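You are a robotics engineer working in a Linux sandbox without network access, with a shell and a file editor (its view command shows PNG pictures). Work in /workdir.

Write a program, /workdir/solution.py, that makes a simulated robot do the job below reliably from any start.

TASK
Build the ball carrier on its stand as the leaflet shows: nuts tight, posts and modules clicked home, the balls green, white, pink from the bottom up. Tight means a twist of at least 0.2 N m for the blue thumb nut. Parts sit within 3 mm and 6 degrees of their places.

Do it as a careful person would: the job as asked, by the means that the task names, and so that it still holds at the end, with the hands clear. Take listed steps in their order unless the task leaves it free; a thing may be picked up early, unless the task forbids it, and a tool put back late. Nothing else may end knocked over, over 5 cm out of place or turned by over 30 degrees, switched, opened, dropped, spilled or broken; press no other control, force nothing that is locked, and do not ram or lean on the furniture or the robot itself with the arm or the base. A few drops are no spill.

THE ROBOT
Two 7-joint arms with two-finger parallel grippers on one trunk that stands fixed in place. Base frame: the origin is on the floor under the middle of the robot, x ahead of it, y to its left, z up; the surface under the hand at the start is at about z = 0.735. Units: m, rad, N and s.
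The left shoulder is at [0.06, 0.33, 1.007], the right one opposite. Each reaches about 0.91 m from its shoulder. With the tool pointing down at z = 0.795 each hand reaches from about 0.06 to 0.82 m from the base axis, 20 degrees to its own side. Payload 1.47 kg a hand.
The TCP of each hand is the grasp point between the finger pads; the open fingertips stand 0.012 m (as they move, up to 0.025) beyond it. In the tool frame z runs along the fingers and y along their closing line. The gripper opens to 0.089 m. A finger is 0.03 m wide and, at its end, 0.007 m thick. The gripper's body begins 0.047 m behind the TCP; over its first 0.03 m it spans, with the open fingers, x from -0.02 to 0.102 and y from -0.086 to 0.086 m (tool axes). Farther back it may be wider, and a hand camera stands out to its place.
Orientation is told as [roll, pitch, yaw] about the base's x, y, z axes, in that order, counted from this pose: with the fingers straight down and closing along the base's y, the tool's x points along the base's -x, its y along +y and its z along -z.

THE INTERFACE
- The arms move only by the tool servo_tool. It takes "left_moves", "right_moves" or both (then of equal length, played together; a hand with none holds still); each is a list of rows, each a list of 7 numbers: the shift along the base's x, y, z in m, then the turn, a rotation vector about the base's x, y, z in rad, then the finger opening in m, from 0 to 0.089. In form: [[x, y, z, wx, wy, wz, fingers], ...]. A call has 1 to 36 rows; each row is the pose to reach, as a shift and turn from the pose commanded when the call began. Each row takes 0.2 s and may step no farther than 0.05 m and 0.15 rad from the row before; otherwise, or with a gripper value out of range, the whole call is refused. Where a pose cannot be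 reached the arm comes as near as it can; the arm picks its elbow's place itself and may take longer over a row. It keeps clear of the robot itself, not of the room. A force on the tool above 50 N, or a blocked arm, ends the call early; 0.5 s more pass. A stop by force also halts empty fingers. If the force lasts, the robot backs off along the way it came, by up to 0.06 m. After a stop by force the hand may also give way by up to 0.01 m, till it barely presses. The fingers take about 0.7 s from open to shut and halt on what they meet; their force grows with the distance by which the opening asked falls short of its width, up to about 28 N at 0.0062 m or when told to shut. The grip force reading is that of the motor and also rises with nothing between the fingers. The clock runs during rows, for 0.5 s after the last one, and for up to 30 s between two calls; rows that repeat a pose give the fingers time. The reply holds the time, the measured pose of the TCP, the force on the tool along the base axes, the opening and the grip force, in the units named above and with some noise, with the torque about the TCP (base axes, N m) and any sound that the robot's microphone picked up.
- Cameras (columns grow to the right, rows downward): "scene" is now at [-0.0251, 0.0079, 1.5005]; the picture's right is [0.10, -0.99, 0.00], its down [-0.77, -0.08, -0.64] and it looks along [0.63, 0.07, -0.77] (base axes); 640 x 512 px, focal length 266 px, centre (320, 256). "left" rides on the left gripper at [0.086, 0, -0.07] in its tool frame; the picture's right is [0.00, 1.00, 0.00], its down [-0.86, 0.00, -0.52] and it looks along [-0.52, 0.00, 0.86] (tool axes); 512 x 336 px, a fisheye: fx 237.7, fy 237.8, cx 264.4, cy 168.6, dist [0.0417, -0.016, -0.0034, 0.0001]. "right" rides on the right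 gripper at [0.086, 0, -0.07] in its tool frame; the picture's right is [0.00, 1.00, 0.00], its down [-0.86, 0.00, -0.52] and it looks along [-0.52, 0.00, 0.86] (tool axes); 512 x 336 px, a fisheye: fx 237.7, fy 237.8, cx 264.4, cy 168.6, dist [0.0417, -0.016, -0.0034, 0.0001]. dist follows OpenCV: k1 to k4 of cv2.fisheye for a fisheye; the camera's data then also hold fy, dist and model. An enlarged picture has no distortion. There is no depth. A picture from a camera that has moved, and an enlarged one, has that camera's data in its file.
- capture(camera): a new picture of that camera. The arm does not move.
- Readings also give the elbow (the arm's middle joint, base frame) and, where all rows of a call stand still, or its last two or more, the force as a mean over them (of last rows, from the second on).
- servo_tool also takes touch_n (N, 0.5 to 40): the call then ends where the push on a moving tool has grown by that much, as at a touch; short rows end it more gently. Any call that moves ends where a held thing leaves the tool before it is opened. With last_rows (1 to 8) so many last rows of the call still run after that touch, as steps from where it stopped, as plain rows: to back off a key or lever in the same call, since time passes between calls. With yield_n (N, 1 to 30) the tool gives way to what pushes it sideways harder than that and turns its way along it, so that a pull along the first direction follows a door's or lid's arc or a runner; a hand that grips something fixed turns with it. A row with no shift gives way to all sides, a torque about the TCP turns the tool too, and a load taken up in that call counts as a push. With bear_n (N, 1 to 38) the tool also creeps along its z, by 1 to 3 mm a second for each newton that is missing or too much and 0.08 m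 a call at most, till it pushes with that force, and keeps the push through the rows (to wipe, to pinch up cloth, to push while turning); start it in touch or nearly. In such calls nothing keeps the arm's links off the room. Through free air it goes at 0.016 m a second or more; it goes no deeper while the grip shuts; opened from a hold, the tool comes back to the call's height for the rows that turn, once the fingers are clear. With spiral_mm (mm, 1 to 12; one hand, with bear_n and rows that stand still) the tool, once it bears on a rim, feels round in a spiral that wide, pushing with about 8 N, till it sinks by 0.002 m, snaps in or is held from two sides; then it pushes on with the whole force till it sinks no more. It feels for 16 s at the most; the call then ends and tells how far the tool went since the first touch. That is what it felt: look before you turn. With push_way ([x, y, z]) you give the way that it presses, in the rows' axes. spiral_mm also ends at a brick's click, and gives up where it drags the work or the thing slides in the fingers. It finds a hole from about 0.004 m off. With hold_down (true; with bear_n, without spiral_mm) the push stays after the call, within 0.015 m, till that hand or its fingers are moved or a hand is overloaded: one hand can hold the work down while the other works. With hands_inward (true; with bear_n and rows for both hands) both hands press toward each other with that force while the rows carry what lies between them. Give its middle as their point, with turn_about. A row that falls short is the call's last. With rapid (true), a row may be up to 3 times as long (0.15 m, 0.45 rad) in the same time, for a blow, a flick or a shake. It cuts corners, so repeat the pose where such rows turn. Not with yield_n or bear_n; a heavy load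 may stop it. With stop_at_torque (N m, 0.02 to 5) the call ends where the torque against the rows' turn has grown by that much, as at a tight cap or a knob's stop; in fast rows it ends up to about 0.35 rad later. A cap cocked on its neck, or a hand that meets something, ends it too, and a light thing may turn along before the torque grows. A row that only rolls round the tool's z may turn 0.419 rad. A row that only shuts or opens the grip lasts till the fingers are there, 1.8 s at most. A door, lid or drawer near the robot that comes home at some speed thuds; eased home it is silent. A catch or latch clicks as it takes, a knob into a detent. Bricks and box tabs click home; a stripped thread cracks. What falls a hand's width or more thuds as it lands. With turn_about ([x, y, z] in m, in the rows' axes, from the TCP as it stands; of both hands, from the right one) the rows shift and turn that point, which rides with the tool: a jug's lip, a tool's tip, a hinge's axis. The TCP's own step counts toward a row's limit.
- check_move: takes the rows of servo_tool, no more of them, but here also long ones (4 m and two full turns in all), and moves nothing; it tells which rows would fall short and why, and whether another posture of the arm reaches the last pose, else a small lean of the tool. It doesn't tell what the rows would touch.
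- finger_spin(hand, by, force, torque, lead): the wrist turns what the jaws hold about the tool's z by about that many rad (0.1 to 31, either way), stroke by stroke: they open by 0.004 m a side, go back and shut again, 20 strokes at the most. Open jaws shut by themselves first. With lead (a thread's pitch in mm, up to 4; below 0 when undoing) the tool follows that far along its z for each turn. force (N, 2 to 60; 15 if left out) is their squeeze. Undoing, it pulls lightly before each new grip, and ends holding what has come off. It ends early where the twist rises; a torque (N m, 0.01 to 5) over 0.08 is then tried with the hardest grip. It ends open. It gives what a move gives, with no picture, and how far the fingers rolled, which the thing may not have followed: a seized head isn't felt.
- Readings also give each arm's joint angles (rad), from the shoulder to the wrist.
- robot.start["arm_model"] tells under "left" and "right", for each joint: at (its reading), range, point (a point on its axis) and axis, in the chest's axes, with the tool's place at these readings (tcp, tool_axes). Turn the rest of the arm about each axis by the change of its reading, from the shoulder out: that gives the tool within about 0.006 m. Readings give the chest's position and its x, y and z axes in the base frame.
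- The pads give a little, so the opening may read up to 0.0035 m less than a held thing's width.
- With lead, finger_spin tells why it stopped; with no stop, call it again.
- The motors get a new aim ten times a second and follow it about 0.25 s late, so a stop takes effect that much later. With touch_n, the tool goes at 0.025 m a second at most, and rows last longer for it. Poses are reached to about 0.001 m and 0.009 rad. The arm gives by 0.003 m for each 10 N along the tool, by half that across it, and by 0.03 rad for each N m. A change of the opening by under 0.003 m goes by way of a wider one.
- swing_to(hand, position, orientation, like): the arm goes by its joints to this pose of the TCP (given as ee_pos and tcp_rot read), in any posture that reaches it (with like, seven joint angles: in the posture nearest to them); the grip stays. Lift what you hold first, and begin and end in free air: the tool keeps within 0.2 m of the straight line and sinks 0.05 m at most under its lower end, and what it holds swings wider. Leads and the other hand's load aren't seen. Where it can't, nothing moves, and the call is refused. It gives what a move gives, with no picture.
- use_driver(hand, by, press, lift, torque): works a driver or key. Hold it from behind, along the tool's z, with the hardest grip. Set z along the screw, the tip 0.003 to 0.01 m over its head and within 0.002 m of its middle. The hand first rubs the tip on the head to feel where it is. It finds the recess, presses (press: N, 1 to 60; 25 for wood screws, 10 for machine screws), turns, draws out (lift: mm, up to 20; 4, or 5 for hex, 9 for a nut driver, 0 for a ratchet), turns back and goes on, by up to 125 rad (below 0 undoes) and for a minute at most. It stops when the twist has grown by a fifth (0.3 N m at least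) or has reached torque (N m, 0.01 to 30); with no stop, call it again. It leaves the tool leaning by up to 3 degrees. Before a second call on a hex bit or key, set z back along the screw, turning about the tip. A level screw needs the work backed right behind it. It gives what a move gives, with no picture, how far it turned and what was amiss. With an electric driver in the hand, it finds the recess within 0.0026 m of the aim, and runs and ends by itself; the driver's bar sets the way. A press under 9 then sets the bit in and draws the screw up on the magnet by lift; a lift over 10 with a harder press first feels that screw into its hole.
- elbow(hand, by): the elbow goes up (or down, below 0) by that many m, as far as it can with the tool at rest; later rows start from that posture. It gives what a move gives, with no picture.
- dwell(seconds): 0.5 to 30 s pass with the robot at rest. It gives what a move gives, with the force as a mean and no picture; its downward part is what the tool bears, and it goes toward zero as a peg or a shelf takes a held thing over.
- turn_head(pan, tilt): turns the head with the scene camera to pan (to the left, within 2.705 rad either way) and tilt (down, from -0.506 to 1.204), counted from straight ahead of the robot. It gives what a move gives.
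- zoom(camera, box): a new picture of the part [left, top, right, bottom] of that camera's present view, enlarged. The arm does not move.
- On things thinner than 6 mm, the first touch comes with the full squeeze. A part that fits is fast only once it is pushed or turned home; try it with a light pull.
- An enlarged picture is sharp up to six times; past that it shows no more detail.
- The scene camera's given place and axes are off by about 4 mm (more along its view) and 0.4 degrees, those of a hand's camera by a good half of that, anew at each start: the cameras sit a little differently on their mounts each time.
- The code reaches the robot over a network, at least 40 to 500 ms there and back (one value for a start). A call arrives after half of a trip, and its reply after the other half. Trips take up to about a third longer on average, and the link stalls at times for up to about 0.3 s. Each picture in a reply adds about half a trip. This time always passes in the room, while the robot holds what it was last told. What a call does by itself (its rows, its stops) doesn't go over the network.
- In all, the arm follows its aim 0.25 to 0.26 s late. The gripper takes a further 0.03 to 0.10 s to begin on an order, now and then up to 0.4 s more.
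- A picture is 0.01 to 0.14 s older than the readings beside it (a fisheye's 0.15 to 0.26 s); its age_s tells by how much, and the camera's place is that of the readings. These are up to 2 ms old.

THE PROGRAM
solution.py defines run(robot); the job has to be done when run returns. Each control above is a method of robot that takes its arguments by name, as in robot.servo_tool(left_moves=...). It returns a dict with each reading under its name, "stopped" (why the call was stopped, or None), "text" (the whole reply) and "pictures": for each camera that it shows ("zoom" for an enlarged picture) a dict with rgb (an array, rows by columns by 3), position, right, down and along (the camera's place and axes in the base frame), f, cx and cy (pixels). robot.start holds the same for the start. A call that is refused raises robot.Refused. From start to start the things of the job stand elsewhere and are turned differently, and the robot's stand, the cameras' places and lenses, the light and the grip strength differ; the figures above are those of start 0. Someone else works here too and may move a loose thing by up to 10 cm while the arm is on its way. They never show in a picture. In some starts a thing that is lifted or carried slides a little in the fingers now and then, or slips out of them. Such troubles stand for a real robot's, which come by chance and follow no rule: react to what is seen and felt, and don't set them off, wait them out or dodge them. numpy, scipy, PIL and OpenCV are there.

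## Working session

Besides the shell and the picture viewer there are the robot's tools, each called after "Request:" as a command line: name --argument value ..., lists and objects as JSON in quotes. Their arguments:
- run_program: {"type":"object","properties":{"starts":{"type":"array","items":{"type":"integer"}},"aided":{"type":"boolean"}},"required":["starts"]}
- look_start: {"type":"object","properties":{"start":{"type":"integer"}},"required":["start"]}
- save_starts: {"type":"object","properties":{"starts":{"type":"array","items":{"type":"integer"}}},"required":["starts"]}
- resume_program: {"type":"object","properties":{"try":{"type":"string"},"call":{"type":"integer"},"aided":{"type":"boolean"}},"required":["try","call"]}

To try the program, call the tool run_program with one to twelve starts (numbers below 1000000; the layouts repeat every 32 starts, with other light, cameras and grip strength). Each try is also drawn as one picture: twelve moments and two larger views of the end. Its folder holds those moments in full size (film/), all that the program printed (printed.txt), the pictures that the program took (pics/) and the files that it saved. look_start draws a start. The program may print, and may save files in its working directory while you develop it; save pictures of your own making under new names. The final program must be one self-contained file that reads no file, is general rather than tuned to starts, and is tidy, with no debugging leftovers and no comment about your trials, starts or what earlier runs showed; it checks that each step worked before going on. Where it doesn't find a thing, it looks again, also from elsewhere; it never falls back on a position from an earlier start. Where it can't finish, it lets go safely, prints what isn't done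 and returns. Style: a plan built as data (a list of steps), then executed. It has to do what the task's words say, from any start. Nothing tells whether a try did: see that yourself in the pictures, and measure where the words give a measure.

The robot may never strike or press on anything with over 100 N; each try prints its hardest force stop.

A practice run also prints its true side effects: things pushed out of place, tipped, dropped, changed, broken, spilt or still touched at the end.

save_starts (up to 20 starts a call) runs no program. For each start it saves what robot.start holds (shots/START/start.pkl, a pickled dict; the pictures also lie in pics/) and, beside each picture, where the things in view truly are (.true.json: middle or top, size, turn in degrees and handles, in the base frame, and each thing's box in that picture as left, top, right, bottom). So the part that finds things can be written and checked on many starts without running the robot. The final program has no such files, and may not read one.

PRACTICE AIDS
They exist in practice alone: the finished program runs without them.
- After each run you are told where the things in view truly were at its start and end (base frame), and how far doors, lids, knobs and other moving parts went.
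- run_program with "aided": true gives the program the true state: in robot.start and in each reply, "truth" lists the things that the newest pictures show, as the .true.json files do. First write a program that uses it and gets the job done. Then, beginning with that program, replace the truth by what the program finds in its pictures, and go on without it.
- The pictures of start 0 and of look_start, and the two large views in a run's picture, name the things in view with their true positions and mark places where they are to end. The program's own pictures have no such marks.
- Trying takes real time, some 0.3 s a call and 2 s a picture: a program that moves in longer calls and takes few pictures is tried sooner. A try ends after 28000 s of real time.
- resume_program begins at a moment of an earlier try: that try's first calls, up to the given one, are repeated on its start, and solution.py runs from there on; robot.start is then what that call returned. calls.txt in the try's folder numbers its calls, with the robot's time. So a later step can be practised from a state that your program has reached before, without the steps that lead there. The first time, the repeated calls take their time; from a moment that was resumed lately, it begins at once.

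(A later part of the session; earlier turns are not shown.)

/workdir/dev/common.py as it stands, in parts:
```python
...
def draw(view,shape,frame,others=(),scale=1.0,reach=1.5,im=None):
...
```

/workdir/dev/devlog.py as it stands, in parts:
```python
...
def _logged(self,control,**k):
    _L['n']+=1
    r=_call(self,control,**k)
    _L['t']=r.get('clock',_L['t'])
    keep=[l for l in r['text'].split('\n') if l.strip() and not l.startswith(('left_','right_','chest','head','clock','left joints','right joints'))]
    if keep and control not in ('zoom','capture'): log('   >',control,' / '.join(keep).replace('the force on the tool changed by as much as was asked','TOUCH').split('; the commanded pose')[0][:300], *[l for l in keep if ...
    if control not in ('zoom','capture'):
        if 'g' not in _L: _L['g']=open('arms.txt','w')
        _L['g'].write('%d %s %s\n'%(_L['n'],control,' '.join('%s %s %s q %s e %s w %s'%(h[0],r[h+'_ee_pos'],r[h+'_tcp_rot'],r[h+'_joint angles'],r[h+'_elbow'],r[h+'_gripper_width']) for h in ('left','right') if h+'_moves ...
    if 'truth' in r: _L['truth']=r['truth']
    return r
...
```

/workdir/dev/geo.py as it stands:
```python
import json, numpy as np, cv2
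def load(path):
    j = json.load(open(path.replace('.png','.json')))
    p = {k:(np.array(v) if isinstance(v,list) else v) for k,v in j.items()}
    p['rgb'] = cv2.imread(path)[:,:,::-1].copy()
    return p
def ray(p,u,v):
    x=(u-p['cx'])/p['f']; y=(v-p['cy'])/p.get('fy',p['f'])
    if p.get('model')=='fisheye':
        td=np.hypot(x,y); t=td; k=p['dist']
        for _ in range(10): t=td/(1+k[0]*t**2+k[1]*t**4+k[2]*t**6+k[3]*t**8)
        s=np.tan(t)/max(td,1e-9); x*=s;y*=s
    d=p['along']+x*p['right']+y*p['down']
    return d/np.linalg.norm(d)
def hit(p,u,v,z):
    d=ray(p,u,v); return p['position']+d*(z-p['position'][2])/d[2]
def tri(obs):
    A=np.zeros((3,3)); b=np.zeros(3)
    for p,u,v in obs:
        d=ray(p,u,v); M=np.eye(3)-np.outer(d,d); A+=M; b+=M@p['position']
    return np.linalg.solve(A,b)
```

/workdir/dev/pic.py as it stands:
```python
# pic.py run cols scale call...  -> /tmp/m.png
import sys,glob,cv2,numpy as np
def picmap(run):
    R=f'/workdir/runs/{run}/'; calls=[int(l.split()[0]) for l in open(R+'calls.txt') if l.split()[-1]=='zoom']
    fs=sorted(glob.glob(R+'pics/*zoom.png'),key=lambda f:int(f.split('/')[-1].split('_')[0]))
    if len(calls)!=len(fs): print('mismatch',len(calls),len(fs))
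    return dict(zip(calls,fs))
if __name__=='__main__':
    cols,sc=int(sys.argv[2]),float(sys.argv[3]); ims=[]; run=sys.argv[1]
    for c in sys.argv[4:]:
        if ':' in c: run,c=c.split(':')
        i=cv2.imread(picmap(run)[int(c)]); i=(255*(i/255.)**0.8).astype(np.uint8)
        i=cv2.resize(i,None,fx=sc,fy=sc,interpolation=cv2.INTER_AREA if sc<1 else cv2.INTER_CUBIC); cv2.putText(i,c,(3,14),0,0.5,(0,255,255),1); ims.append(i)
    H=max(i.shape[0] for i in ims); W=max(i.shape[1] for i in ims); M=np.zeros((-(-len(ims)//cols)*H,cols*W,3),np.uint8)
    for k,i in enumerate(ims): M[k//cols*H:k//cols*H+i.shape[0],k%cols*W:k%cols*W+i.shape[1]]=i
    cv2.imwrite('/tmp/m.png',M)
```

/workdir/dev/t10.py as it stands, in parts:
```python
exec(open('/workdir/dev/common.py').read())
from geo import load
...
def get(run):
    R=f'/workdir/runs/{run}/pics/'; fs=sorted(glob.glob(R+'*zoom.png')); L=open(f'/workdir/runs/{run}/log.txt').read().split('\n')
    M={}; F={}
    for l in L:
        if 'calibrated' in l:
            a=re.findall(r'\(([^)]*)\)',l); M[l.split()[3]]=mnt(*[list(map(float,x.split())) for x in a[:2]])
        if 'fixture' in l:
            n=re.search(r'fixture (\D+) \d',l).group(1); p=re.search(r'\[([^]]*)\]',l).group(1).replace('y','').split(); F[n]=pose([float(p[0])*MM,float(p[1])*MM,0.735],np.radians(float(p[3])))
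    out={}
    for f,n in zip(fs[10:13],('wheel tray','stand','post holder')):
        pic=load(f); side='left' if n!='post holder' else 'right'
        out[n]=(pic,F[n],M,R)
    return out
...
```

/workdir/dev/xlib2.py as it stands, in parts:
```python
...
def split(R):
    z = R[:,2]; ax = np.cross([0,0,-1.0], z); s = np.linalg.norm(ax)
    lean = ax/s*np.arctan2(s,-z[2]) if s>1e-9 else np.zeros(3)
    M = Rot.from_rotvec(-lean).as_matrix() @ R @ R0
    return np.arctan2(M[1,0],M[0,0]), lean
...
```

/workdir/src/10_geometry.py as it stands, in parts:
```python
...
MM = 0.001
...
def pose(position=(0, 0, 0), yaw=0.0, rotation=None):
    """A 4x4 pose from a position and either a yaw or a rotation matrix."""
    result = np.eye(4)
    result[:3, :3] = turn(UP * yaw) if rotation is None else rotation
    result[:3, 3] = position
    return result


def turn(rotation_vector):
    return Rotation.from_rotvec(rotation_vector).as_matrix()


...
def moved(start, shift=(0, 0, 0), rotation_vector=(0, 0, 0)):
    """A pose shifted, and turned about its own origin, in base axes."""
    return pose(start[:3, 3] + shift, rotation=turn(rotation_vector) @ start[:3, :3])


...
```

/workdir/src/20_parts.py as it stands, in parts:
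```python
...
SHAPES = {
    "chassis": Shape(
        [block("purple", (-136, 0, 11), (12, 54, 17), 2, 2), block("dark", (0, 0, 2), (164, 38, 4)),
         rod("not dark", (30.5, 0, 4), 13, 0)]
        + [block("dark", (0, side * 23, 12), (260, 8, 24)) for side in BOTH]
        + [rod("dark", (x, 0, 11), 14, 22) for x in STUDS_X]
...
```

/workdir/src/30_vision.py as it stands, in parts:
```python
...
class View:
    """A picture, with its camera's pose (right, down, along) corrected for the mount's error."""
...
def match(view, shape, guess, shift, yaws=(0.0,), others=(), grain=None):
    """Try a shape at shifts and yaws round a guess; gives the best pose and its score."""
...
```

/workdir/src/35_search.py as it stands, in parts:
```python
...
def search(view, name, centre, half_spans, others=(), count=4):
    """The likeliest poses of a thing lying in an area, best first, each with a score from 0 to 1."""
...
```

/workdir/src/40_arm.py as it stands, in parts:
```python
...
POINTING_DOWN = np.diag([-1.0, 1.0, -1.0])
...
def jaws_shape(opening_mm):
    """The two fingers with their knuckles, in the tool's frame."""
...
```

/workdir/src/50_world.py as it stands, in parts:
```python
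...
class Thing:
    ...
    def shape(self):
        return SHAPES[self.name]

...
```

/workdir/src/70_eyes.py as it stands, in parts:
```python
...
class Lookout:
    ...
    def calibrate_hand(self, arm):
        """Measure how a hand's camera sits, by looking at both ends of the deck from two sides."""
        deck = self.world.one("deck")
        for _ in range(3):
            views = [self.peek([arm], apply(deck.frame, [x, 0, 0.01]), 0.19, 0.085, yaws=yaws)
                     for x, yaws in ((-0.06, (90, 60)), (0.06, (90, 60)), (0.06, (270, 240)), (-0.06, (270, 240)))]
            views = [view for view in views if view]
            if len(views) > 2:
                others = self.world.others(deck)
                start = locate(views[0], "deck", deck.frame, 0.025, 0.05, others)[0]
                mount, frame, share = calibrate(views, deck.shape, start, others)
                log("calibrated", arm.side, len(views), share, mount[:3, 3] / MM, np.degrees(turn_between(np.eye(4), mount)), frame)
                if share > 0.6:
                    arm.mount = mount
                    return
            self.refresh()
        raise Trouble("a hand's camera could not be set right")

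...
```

View /tmp/m.png

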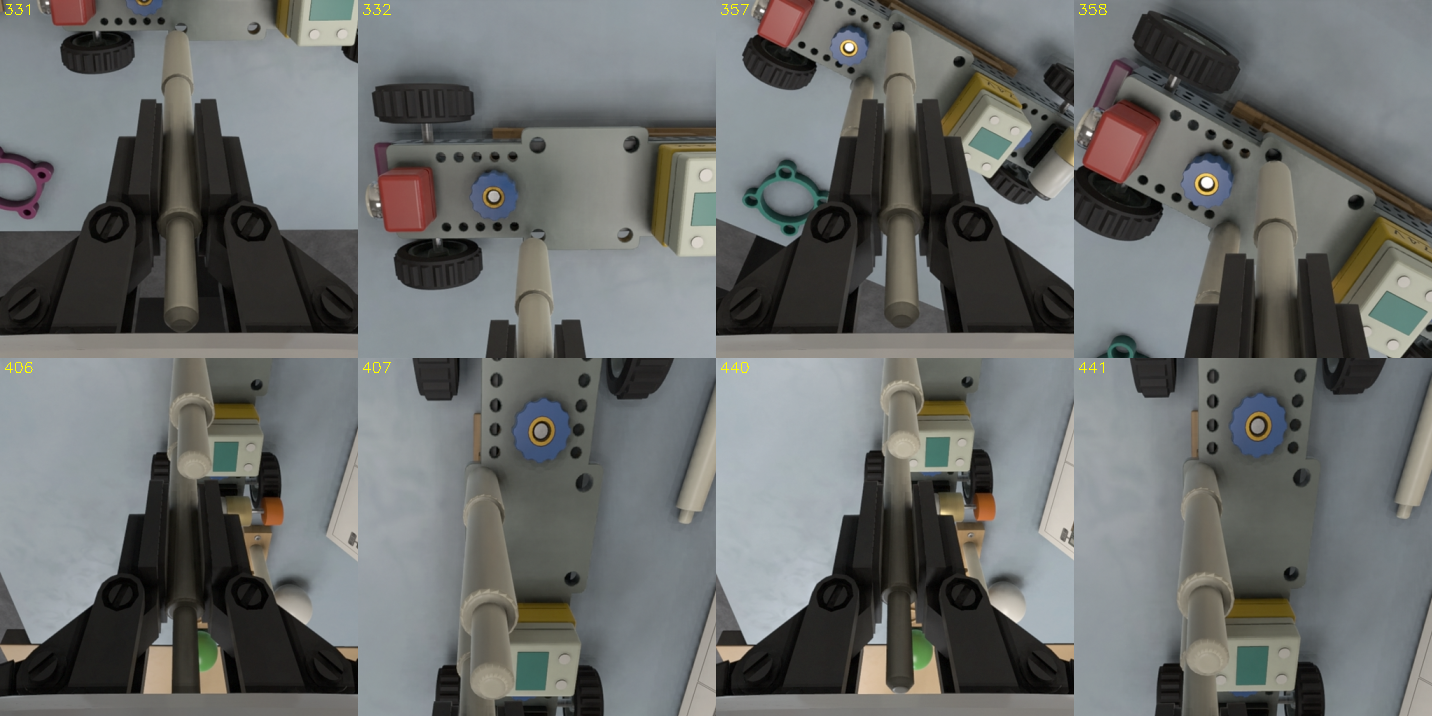

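```bash
cd /workdir && cat > dev/rv.py <<'EOF'
exec(open('/workdir/dev/common.py').read())
from geo import load
from pic import picmap
import re
def fr(s):
    p=s.replace('y','').replace('t','').replace(',',' ').split(); v=list(map(float,p))
    f=pose([v[0]*MM,v[1]*MM,0.735+v[2]*MM],np.radians(v[3]))
    return moved(f,rotation_vector=np.radians([v[4],v[5],0])) if len(v)>4 else f
def records(run,kinds=('review',)):
    R=f'/workdir/runs/{run}/'; pm=picmap(run); M={}; out=[]; B={s:View(load(R+f'pics/000_{s}.png')).bench for s in ('left','right')}
    tools={}
    for l in open(R+'arms.txt'):
        m=re.match(r'(\d+) \w+ ([lr]) (\[.*?\]) (\[.*?\]) q.* w (\S+)',l)
        if m: tools[int(m.group(1))]=(pose(eval(m.group(3)),rotation=Rotation.from_euler('xyz',eval(m.group(4))).as_matrix()@POINTING_DOWN),float(m.group(5)))
    for l in open(R+'log.txt'):
        w=l.split()
        if w[2]=='calibrated':
            a=[list(map(float,x.split())) for x in re.findall(r'\(([^)]*)\)',l)]; M[w[3]]=pose(np.array(a[0])*MM,rotation=turn(np.radians(a[1])))
        if w[2]=='MOVE': m=re.search(r'MOVE (.*) (left|right)',l); name,side=m.groups()
        if w[2] in kinds:
            n=int(w[0]); v=View(load(pm[n]),M[side],B[side]); tool,width=tools[max(k for k in tools if k<n)]
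            v.jaws=[(jaws_shape(round(width/MM)),tool)]
            out.append(dict(n=n,kind=w[2],name=name,view=v,tool=tool,frames=[fr(s) for s in re.findall(r'\[([^]]*)\]',l)],run=run,line=l))
    return out
def sheet(ims,cols,f='/tmp/m.png'):
    H=max(i.shape[0] for i in ims); W=max(i.shape[1] for i in ims); M=np.zeros((-(-len(ims)//cols)*H,cols*W,3),np.uint8)
    for k,i in enumerate(ims): M[k//cols*H:k//cols*H+i.shape[0],k%cols*W:k%cols*W+i.shape[1]]=i
    cv2.imwrite(f,M)
EOF
cat > dev/t12.py <<'EOF'
exec(open('/workdir/dev/rv.py').read())
rs=records('013_start11'); seen=set(); ims=[]
for r in rs:
    if r['name'] in seen or r['name'] not in sys.argv[1].split(','): continue
    seen.add(r['name']); ims.append(draw(r['view'],SHAPES[r['name']],r['frames'][1],scale=0.95))
sheet(ims,3)
EOF
python dev/t12.py "nut,battery,headlamp,motor,chassis,receiver"
```

```text
(no output)
```

View /tmp/m.png

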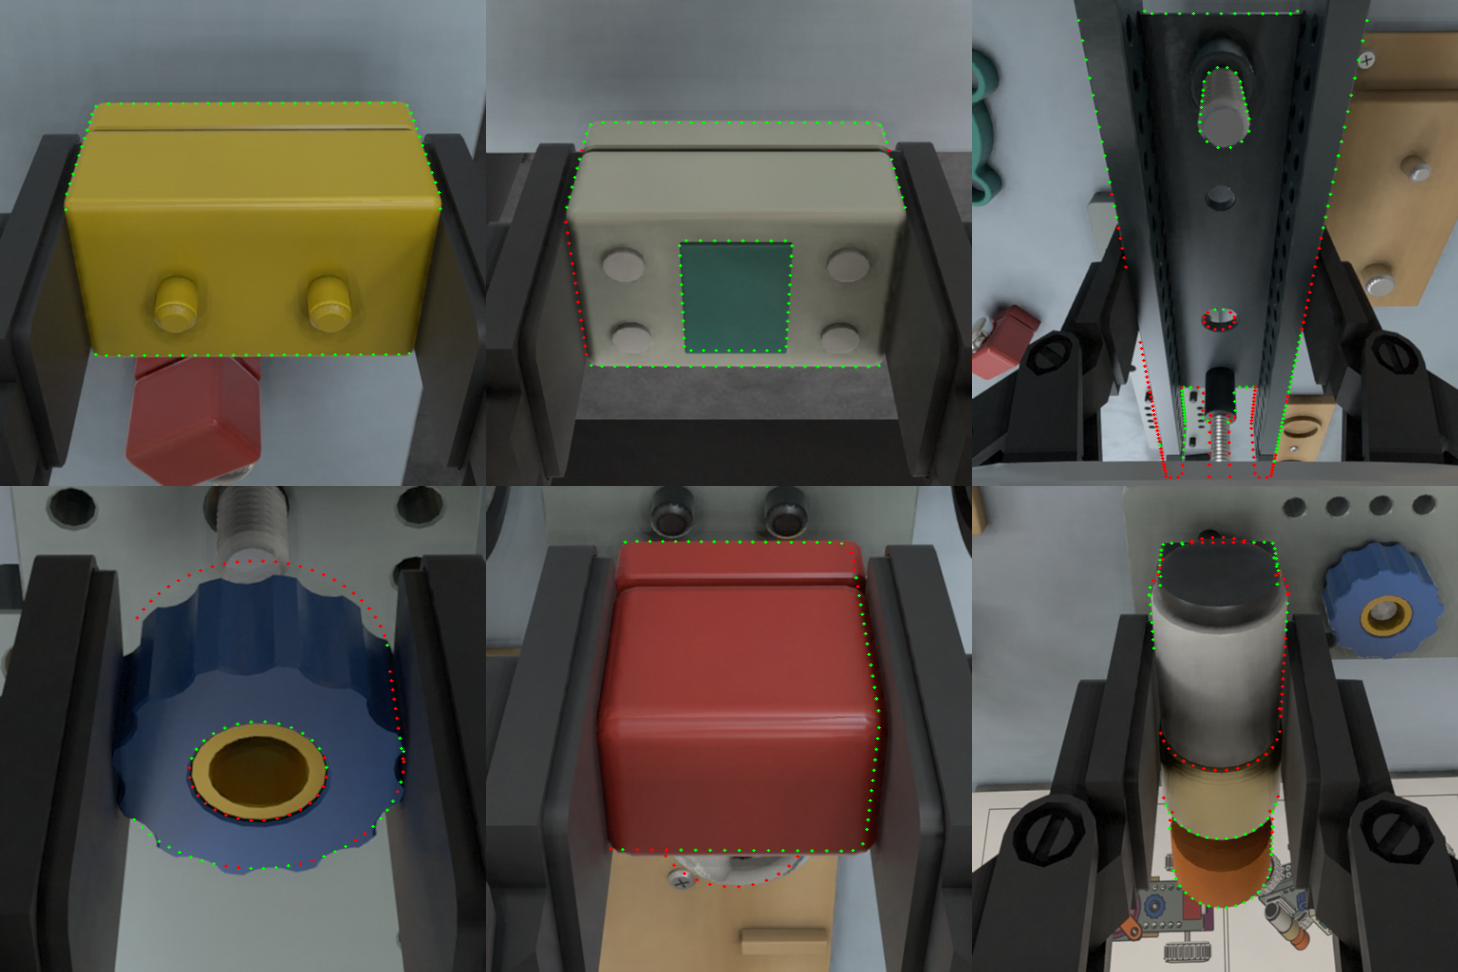

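```bash
cd /workdir && wc -l src/*.py dev/*.py
```

```text
   222 src/10_geometry.py
   108 src/20_parts.py
   232 src/30_vision.py
    69 src/35_search.py
   203 src/40_arm.py
   232 src/50_world.py
    45 src/60_plan.py
   224 src/70_eyes.py
   221 src/80_handling.py
   123 src/85_choosing.py
    33 src/90_build.py
    39 dev/common.py
    25 dev/devlog.py
    20 dev/devrun.py
    28 dev/e1.py
    21 dev/geo.py
     8 dev/mk.py
    33 dev/models.py
     9 dev/mont.py
    30 dev/orth.py
    16 dev/pic.py
    14 dev/r1.py
    19 dev/r_data.py
     6 dev/r_survey.py
    28 dev/rv.py
    14 dev/t1.py
    29 dev/t10.py
    15 dev/t11.py
     6 dev/t12.py
    30 dev/t2.py
    11 dev/t3.py
    10 dev/t4.py
    22 dev/t5.py
    24 dev/t6.py
    25 dev/t7.py
    40 dev/t8.py
    13 dev/t9.py
    50 dev/xlib.py
    39 dev/xlib2.py
  2336 total
```

```bash
cd /workdir && cat src/10_geometry.py src/20_parts.py
```

```text
from dataclasses import dataclass, replace
from functools import cached_property, lru_cache
from itertools import islice, product

import cv2
import numpy as np
from scipy.spatial import cKDTree
from scipy.spatial.transform import Rotation

MM = 0.001
TABLE_Z = 0.735
UP = np.array([0.0, 0.0, 1.0])


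# ---------------------------------------------------------------- geometry

def pose(position=(0, 0, 0), yaw=0.0, rotation=None):
    """A 4x4 pose from a position and either a yaw or a rotation matrix."""
    result = np.eye(4)
    result[:3, :3] = turn(UP * yaw) if rotation is None else rotation
    result[:3, 3] = position
    return result


def turn(rotation_vector):
    return Rotation.from_rotvec(rotation_vector).as_matrix()


def turn_between(start, end):
    """The rotation vector (base axes) that takes one pose's axes to another's."""
    return Rotation.from_matrix(end[:3, :3] @ start[:3, :3].T).as_rotvec()


def moved(start, shift=(0, 0, 0), rotation_vector=(0, 0, 0)):
    """A pose shifted, and turned about its own origin, in base axes."""
    return pose(start[:3, 3] + shift, rotation=turn(rotation_vector) @ start[:3, :3])


def apply(frame, points):
    return np.asarray(points) @ frame[:3, :3].T + frame[:3, 3]


def inverse(frame):
    return pose(-frame[:3, :3].T @ frame[:3, 3], rotation=frame[:3, :3].T)


def yaw_of(frame):
    return np.arctan2(frame[1, 0], frame[0, 0])


def length(vectors):
    return np.linalg.norm(vectors, axis=-1)


def unit(vectors):
    return vectors / np.maximum(length(vectors), 1e-12)[..., None]


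def dot(a, b):
    return np.sum(a * b, axis=-1)


def wrap(angle, period=2 * np.pi):
    return (angle + period / 2) % period - period / 2


# ------------------------------------------------------------------ shapes

AXES = {"z": np.eye(3), "y": turn([-np.pi / 2, 0, 0]), "x": turn([0, np.pi / 2, 0])}


@dataclass
class Solid:
    """A block with rounded corners and rims. Rods, rings and balls are special cases.

    One without thickness is a mark: a patch of colour on a face. One without a
    colour hides things and is in the way, but its outline is not looked for.
    """
    colour: str
    frame: np.ndarray
    half: np.ndarray
    corner: float = 0.0
    rim: float = 0.0
    bore: float = 0.0


def block(colour, centre, size, corner=0.0, rim=0.0, degrees=(0, 0, 0)):
    """A block, turned by a rotation vector in degrees; all other measures are in mm."""
    return Solid(colour, pose(np.multiply(centre, MM), rotation=turn(np.radians(degrees))),
                 np.multiply(size, MM / 2), corner * MM, rim * MM)


def rod(colour, centre, diameter, height, axis="z", rim=0.0, bore=0.0):
    """A cylinder or ring; all measures are in mm."""
    return Solid(colour, pose(np.multiply(centre, MM), rotation=AXES[axis]),
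                 np.multiply([diameter, diameter, height], MM / 2),
                 diameter * MM / 2, rim * MM, bore * MM / 2)


def contour(half_x, half_y, corner, pitch):
    """Points and outward normals round a rounded rectangle."""
    points, normals = [], []
    inner = np.array([half_x - corner, half_y - corner, 0.0])
    for quarter in range(4):
        out, ahead = turn(UP * quarter * np.pi / 2).T[:2]
        side = abs(inner @ ahead)
        for t in spread(2 * side, pitch):
            points.append(out * (abs(inner @ out) + corner) + ahead * side * t)
            normals.append(out)
        for t in spread(corner * np.pi / 2, pitch, 3 * (corner > 2 * MM)):
            normal = turn(UP * (t + 1) * np.pi / 4) @ out
            points.append(inner * np.sign(np.round(out + ahead)) + normal * corner)
            normals.append(normal)
    return np.reshape(points, (-1, 3)), np.reshape(normals, (-1, 3))


def spread(span, pitch, least=0):
    """Evenly spaced values in (-1, 1), one for each pitch of the span."""
    count = max(least, int(span / pitch + 0.47))
    return (2 * np.arange(count) + 1) / max(count, 1) - 1


def solid_edges(solid, pitch):
    """Samples on a solid's edges: core point, tangent, both faces' normals, rounding."""
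    a, b, h = solid.half
    rims = [(*contour(a, b, solid.corner, pitch), solid.rim)]
    if solid.bore:
        points, normals = contour(solid.bore, solid.bore, solid.bore, pitch)
        rims.append((points, -normals, 0.0))
    edges = []
    for points, normals, rounding in rims:
        for side in (1, -1) if h else (1,):
            for point, normal in zip(points, normals):
                core = point - rounding * normal + UP * side * (h - rounding)
                edges.append((core, np.cross(UP, normal), UP * side, normal, rounding))
    for sx, sy in ((1, 1), (1, -1), (-1, 1), (-1, -1)):
        for t in spread(2 * (h - solid.rim), pitch):
            core = [sx * (a - solid.corner), sy * (b - solid.corner), t * (h - solid.rim)]
            edges.append((core, UP, [sx, 0, 0], [0, sy, 0], solid.corner))
    axes = solid.frame[:3, :3]
    return [(apply(solid.frame, core), axes @ tangent, axes @ first, axes @ second,
             rounding, solid.colour, h == 0) for core, tangent, first, second, rounding in edges]


def solid_skin(solid, pitch):
    """Points all over a solid's outside."""
    lines = [np.linspace(-half, half, int(2 * half / pitch) + 2) for half in solid.half]
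    points = np.stack(np.meshgrid(*lines), -1).reshape(-1, 3)
    points = points[np.any(np.abs(points) >= solid.half, 1)]
    for rounding, axes in ((solid.corner, [1, 1, 0]), (solid.rim, [1, 1, 1])):
        core = np.where(axes, np.clip(points, rounding - solid.half, solid.half - rounding), points)
        points = core + unit(points - core) * np.minimum(length(points - core), rounding)[:, None]
    return apply(solid.frame, points[length(points[:, :2]) >= solid.bore])


class Shape:
    """A rigid thing made of solids: gives distances to it, and samples of its edges and skin."""

    def __init__(self, solids, pitch=2.5):
        self.pitch = pitch * MM
        self.solids = [s for s in solids if s.half[2] > 0]
        self.frames = np.array([inverse(s.frame) for s in self.solids])
        self.halves = np.array([s.half for s in self.solids])
        self.corners, self.rims, self.bores = np.array(
            [(s.corner, s.rim, s.bore) for s in self.solids]).T
        self.solid_colours = np.array([s.colour for s in self.solids])
        boxes = np.array([apply(s.frame, list(product((-1, 1), repeat=3)) * s.half) for s in self.solids])
        self.lows, self.highs, self.hull = boxes.min(1), boxes.max(1), boxes.reshape(-1, 3)
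        self.low, self.high = self.hull.min(0), self.hull.max(0)
        self.middle = (self.low + self.high) / 2
        self.radius = length(self.hull - self.middle).max()
        edges = [e for s in solids if s.colour for e in solid_edges(s, self.pitch)]
        self.edges = [np.array(column) for column in zip(*edges)]

    @cached_property
    def skin(self):
        return np.vstack([solid_skin(solid, max(self.pitch, 4 * MM)) for solid in self.solids])

    def distances(self, points):
        """Signed distance from each point (shape frame) to each solid."""
        local = np.tensordot(points, self.frames[:, :3, :3], (-1, -1)) + self.frames[:, :3, 3]
        x = np.abs(local[..., 0]) - self.halves[:, 0] + self.corners
        y = np.abs(local[..., 1]) - self.halves[:, 1] + self.corners
        flat = quadrant_distance(x, y) - self.corners
        if self.bores.any():
            inside = self.bores - np.hypot(local[..., 0], local[..., 1])
            flat = np.where(self.bores > 0, np.maximum(flat, inside), flat)
        z = np.abs(local[..., 2]) - self.halves[:, 2]
        return quadrant_distance(flat + self.rims, z + self.rims) - self.rims

    def gap(self, frame, points, enough):
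        """The distance to the nearest of the points, told only up to what is enough."""
        local = apply(inverse(frame), points)
        near = local[within(local, self.low - enough, self.high + enough)]
        near = near[within(near[:, None], self.lows - enough, self.highs + enough).any(1)]
        return self.distances(near).min(initial=enough)

    def struck(self, frame, starts, directions):
        """For each ray the index of the solid that it meets first, or -1."""
        starts = apply(inverse(frame), starts)
        directions = directions @ frame[:3, :3]
        nearest = dot(self.middle - starts, directions)
        miss = length(starts + nearest[:, None] * directions - self.middle)
        along = np.maximum(nearest - self.radius, 0.0)
        result = np.full(len(starts), -1)
        live = np.flatnonzero((miss < self.radius) & (nearest > -self.radius))
        while len(live):
            gaps = self.distances(starts[live] + along[live, None] * directions[live])
            gap = gaps.min(1)
            result[live[gap < 0]] = gaps.argmin(1)[gap < 0]
            along[live] += np.maximum(gap, 2 * MM)
            live = live[(gap >= 0) & (along[live] < nearest[live] + self.radius)]
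        return result


def within(points, low, high):
    inside = (points > low) & (points < high)
    return inside[..., 0] & inside[..., 1] & inside[..., 2]


def quadrant_distance(x, y):
    return np.hypot(np.maximum(x, 0), np.maximum(y, 0)) + np.minimum(np.maximum(x, y), 0)
# ------------------------------------------------------------------- parts
# Measures are in mm. Each frame has its origin under the part's middle; on the
# carrier, x runs from the bumper to the tail.

BOTH = (-1, 1)
SQUARE = [(a * 26, b * 26) for a in BOTH for b in BOTH]      # the rack's posts
RACK_X = -20
STUDS_X = (-70, 70)
AXLES_X = (-110, 110)


def ring_frame(colour, hole):
    return Shape([rod(colour, (0, 0, 5), 64.4, 10, bore=55)]
                 + [rod(colour, (x, y, 5), 18.5, 10, bore=hole) for x, y in SQUARE])


def ball(colour):
    return Shape([rod(colour, (0, 0, 26), 52, 52, rim=26)])


SHAPES = {
    "chassis": Shape(
        [block("purple", (-136, 0, 11), (12, 54, 17), 2, 2), block("dark", (0, 0, 2), (164, 38, 4)),
         rod("not dark", (30.5, 0, 4), 13, 0)]
        + [block("dark", (0, side * 23, 12), (260, 8, 24)) for side in BOTH]
        + [rod("dark", (x, 0, 11), 14, 22) for x in STUDS_X]
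        + [rod("not dark", (x, 0, 33.8), 7.8, 23.6, rim=0.8) for x in STUDS_X], 3.5),
    "wheelset": Shape(
        [rod("cream", (0, 0, 27.5), 14, 34, "y"), rod("", (0, 0, 27.5), 6, 116, "y")]
        + [rod("dark", (0, side * 48, 27.5), diameter, width, "y")
           for side in BOTH for diameter, width in ((55.6, 12), (51, 18.4))], 3),
    "deck": Shape(
        [block("grey", (0, 0, 5), (260, 54, 10), 4), block("grey", (RACK_X, 0, 5), (70, 70, 10), 4)]
        + [rod("dark", (x, side * 20, 10), 5.5, 0)
           for x in (-100, -90, -80, -70, -60, 60, 70, 80, 90) for side in BOTH]
        + [rod("dark", (RACK_X + x, y, 10), 9, 0) for x, y in SQUARE]
        + [rod("dark", (x, 0, 10), 9.3, 0) for x in STUDS_X]
        + [rod("dark", (x, side * y, 12.1), 6, 8.2, rim=1.5)
           for x, y in ((-116, 8), (38, 16), (110, 12)) for side in BOTH], 3.5),
    "nut": Shape([rod("blue", (0, 0, 7), 25.6, 14, rim=0.7), rod("brass", (0, 0, 14), 12, 0)], 1.2),
    "headlamp": Shape([block("red", (0, 0, 15), (21, 29.1, 30), 2, 2),
                       rod("not red", (-15, 0, 18), 19, 8, "x")], 1.6),
    "motor": Shape(
        [rod("white", (0, -7.3, 22.2), 23.8, 31.4, "y"), rod("brass", (0, 18.2, 22.2), 24.6, 19.6, "y"),
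         rod("orange", (0, 47.3, 22.2), 23, 13.6, "y", rim=0.5), rod("", (0, 34, 22.2), 4, 14, "y"),
         rod("dark", (0, -25.3, 22.2), 20, 4.6, "y"), block("dark", (0, 0, 3.8), (23, 39, 7.6), 1, 1),
         block("", (0, 0, 10), (17, 35, 7))], 2),
    "battery": Shape([block("yellow", (0, 0, 12), (34, 52, 24), 1.5, 1.5)]
                     + [rod("yellow", (0, side * 12, 25), 6, 10, rim=2) for side in BOTH], 2),
    "receiver": Shape([block("pale", (0, 0, 11), (34, 48, 22), 1.5, 1.5),
                       block("teal", (0, 0, 22), (24, 16, 0))], 2),
    "post": Shape([rod("", (0, 0, -4), 8, 9), rod("cream", (0, 0, 35), 15.2, 70),
                   rod("cream", (0, 0, 111), 11.8, 82), rod("cream", (0, 0, 163.5), 7.1, 23, rim=1.5)], 3),
    "teal frame": ring_frame("teal", 13.4),
    "purple frame": ring_frame("purple", 8.2),
    "green ball": ball("green"),
    "white ball": ball("white"),
    "pink ball": ball("pink"),
    "cross": Shape([rod("orange", (0, 0, 12), 17.7, 24, rim=2)]
                   + [rod("orange", (x, y, 3), 17.6, 6, bore=8.3) for x, y in SQUARE]
                   + [block("orange", (0, 0, 3), (65, 17.6, 6), degrees=UP * side * 45) for side in BOTH]),
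    "stand": Shape([block("wood", (0, 0, 2), (151, 64.4, 4)), block("wood", (0, 0, 11), (110, 57.6, 22)),
                    rod("not wood", (-30, 0, 26.4), 6.6, 8.8, rim=1),
                    rod("not wood", (30, 0, 26.4), 13.2, 8.8, rim=1)]
                   + [rod("not wood", (a * 67, b * 20.2, 5), 7.1, 0) for a in BOTH for b in BOTH], 3),
    "post holder": Shape([block("wood", (0, 0, 7.5), (189.6, 32.3, 15))], 3),
    "ball tray": Shape([block("wood", (0, 0, 2), (230, 46, 4))]
                       + [rod("wood", (x, 0, 6), 34, 4, bore=27) for x in (-82, 0, 82)], 4),
    "wheel tray": Shape([block("wood", (0, 0, 2), (159.7, 123.7, 4))]
                        + [block("wood", (x, side * 50, 6), (5, 22, 4))
                           for x in (-63, -25, 25, 63) for side in BOTH], 4),
    "gear": Shape([rod("purple", (0, 0, 5), 62, 10), rod("purple", (0, 0, 13), 22, 26)], 3),
    "leaflet": Shape([block("white", (76, 0, 131), (2, 420, 300), degrees=(0, 30, 0)),
                      block("", (112, 0, 60), (80, 410, 120))], 8),
}

# How often a thing looks the same in a full turn; 0 for one that is round.
FOLDS = {"chassis": 1, "deck": 1, "headlamp": 1, "motor": 1, "stand": 1, "leaflet": 1,
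         "wheelset": 2, "battery": 2, "receiver": 2, "post holder": 2, "ball tray": 2, "wheel tray": 2,
         "teal frame": 4, "purple frame": 4, "cross": 4}


@dataclass(frozen=True)
class Grip:
    """Where the jaws take a part; measures are in mm in its frame, angles in degrees."""
    middle: tuple           # of the contact
    width: float
    depth: float            # of the fingertips beyond the middle
    floor: float            # no corner of a finger goes lower
    yaws: tuple             # of the tool; at 0 the jaws close along y
    rolls: tuple = (0,)     # about an axis round which the part is the same


ALONG_Y, ALONG_X, ANY_WAY = (0, 180), (90, 270), tuple(range(0, 360, 15))
GRIPS = {
    "chassis": [Grip((x, 0, 14), 54, depth, 3, ALONG_Y) for depth in (10, 3) for x in (-5, -25, 15)],
    "wheelset": [Grip((0, 0, 27.5), 14, 5.5, 14, ALONG_X, (0, -15, 15, -30, 30, -45, 45))],
    "deck": [Grip((x, 0, 6.5), width, 5, 1.3, ALONG_Y) for x, width in ((-1, 70), (-22, 70), (35, 54))],
    "nut": [Grip((0, 0, 8.5), 25.6, 6, 2.5, ANY_WAY)],
    "headlamp": [Grip((0, 0, 18), 29.1, 12, 4, ALONG_Y)],
    "motor": [Grip((0, 3, 22), 24, 10, 10, ALONG_X)],
    "battery": [Grip((0, 0, 14), 52, 10, 3, ALONG_Y), Grip((0, 0, 14), 34, 10, 3, ALONG_X)],
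    "receiver": [Grip((0, 0, 13), 48, 9, 3, ALONG_Y), Grip((0, 0, 13), 34, 9, 3, ALONG_X)],
    "post": [Grip((0, 0, 130), 11.8, 20, 0, ANY_WAY)],
    "cross": [Grip((0, 0, 16), 17.7, 8, 7.5, ANY_WAY)],
    **{f"{colour} frame": [Grip((0, 0, 6.5), 64.4, 5, 1.3, ALONG_Y + ALONG_X)] for colour in ("teal", "purple")},
    **{f"{colour} ball": [Grip((0, 0, 26), 52, 8, 12, ANY_WAY)] for colour in ("green", "white", "pink")},
}
```

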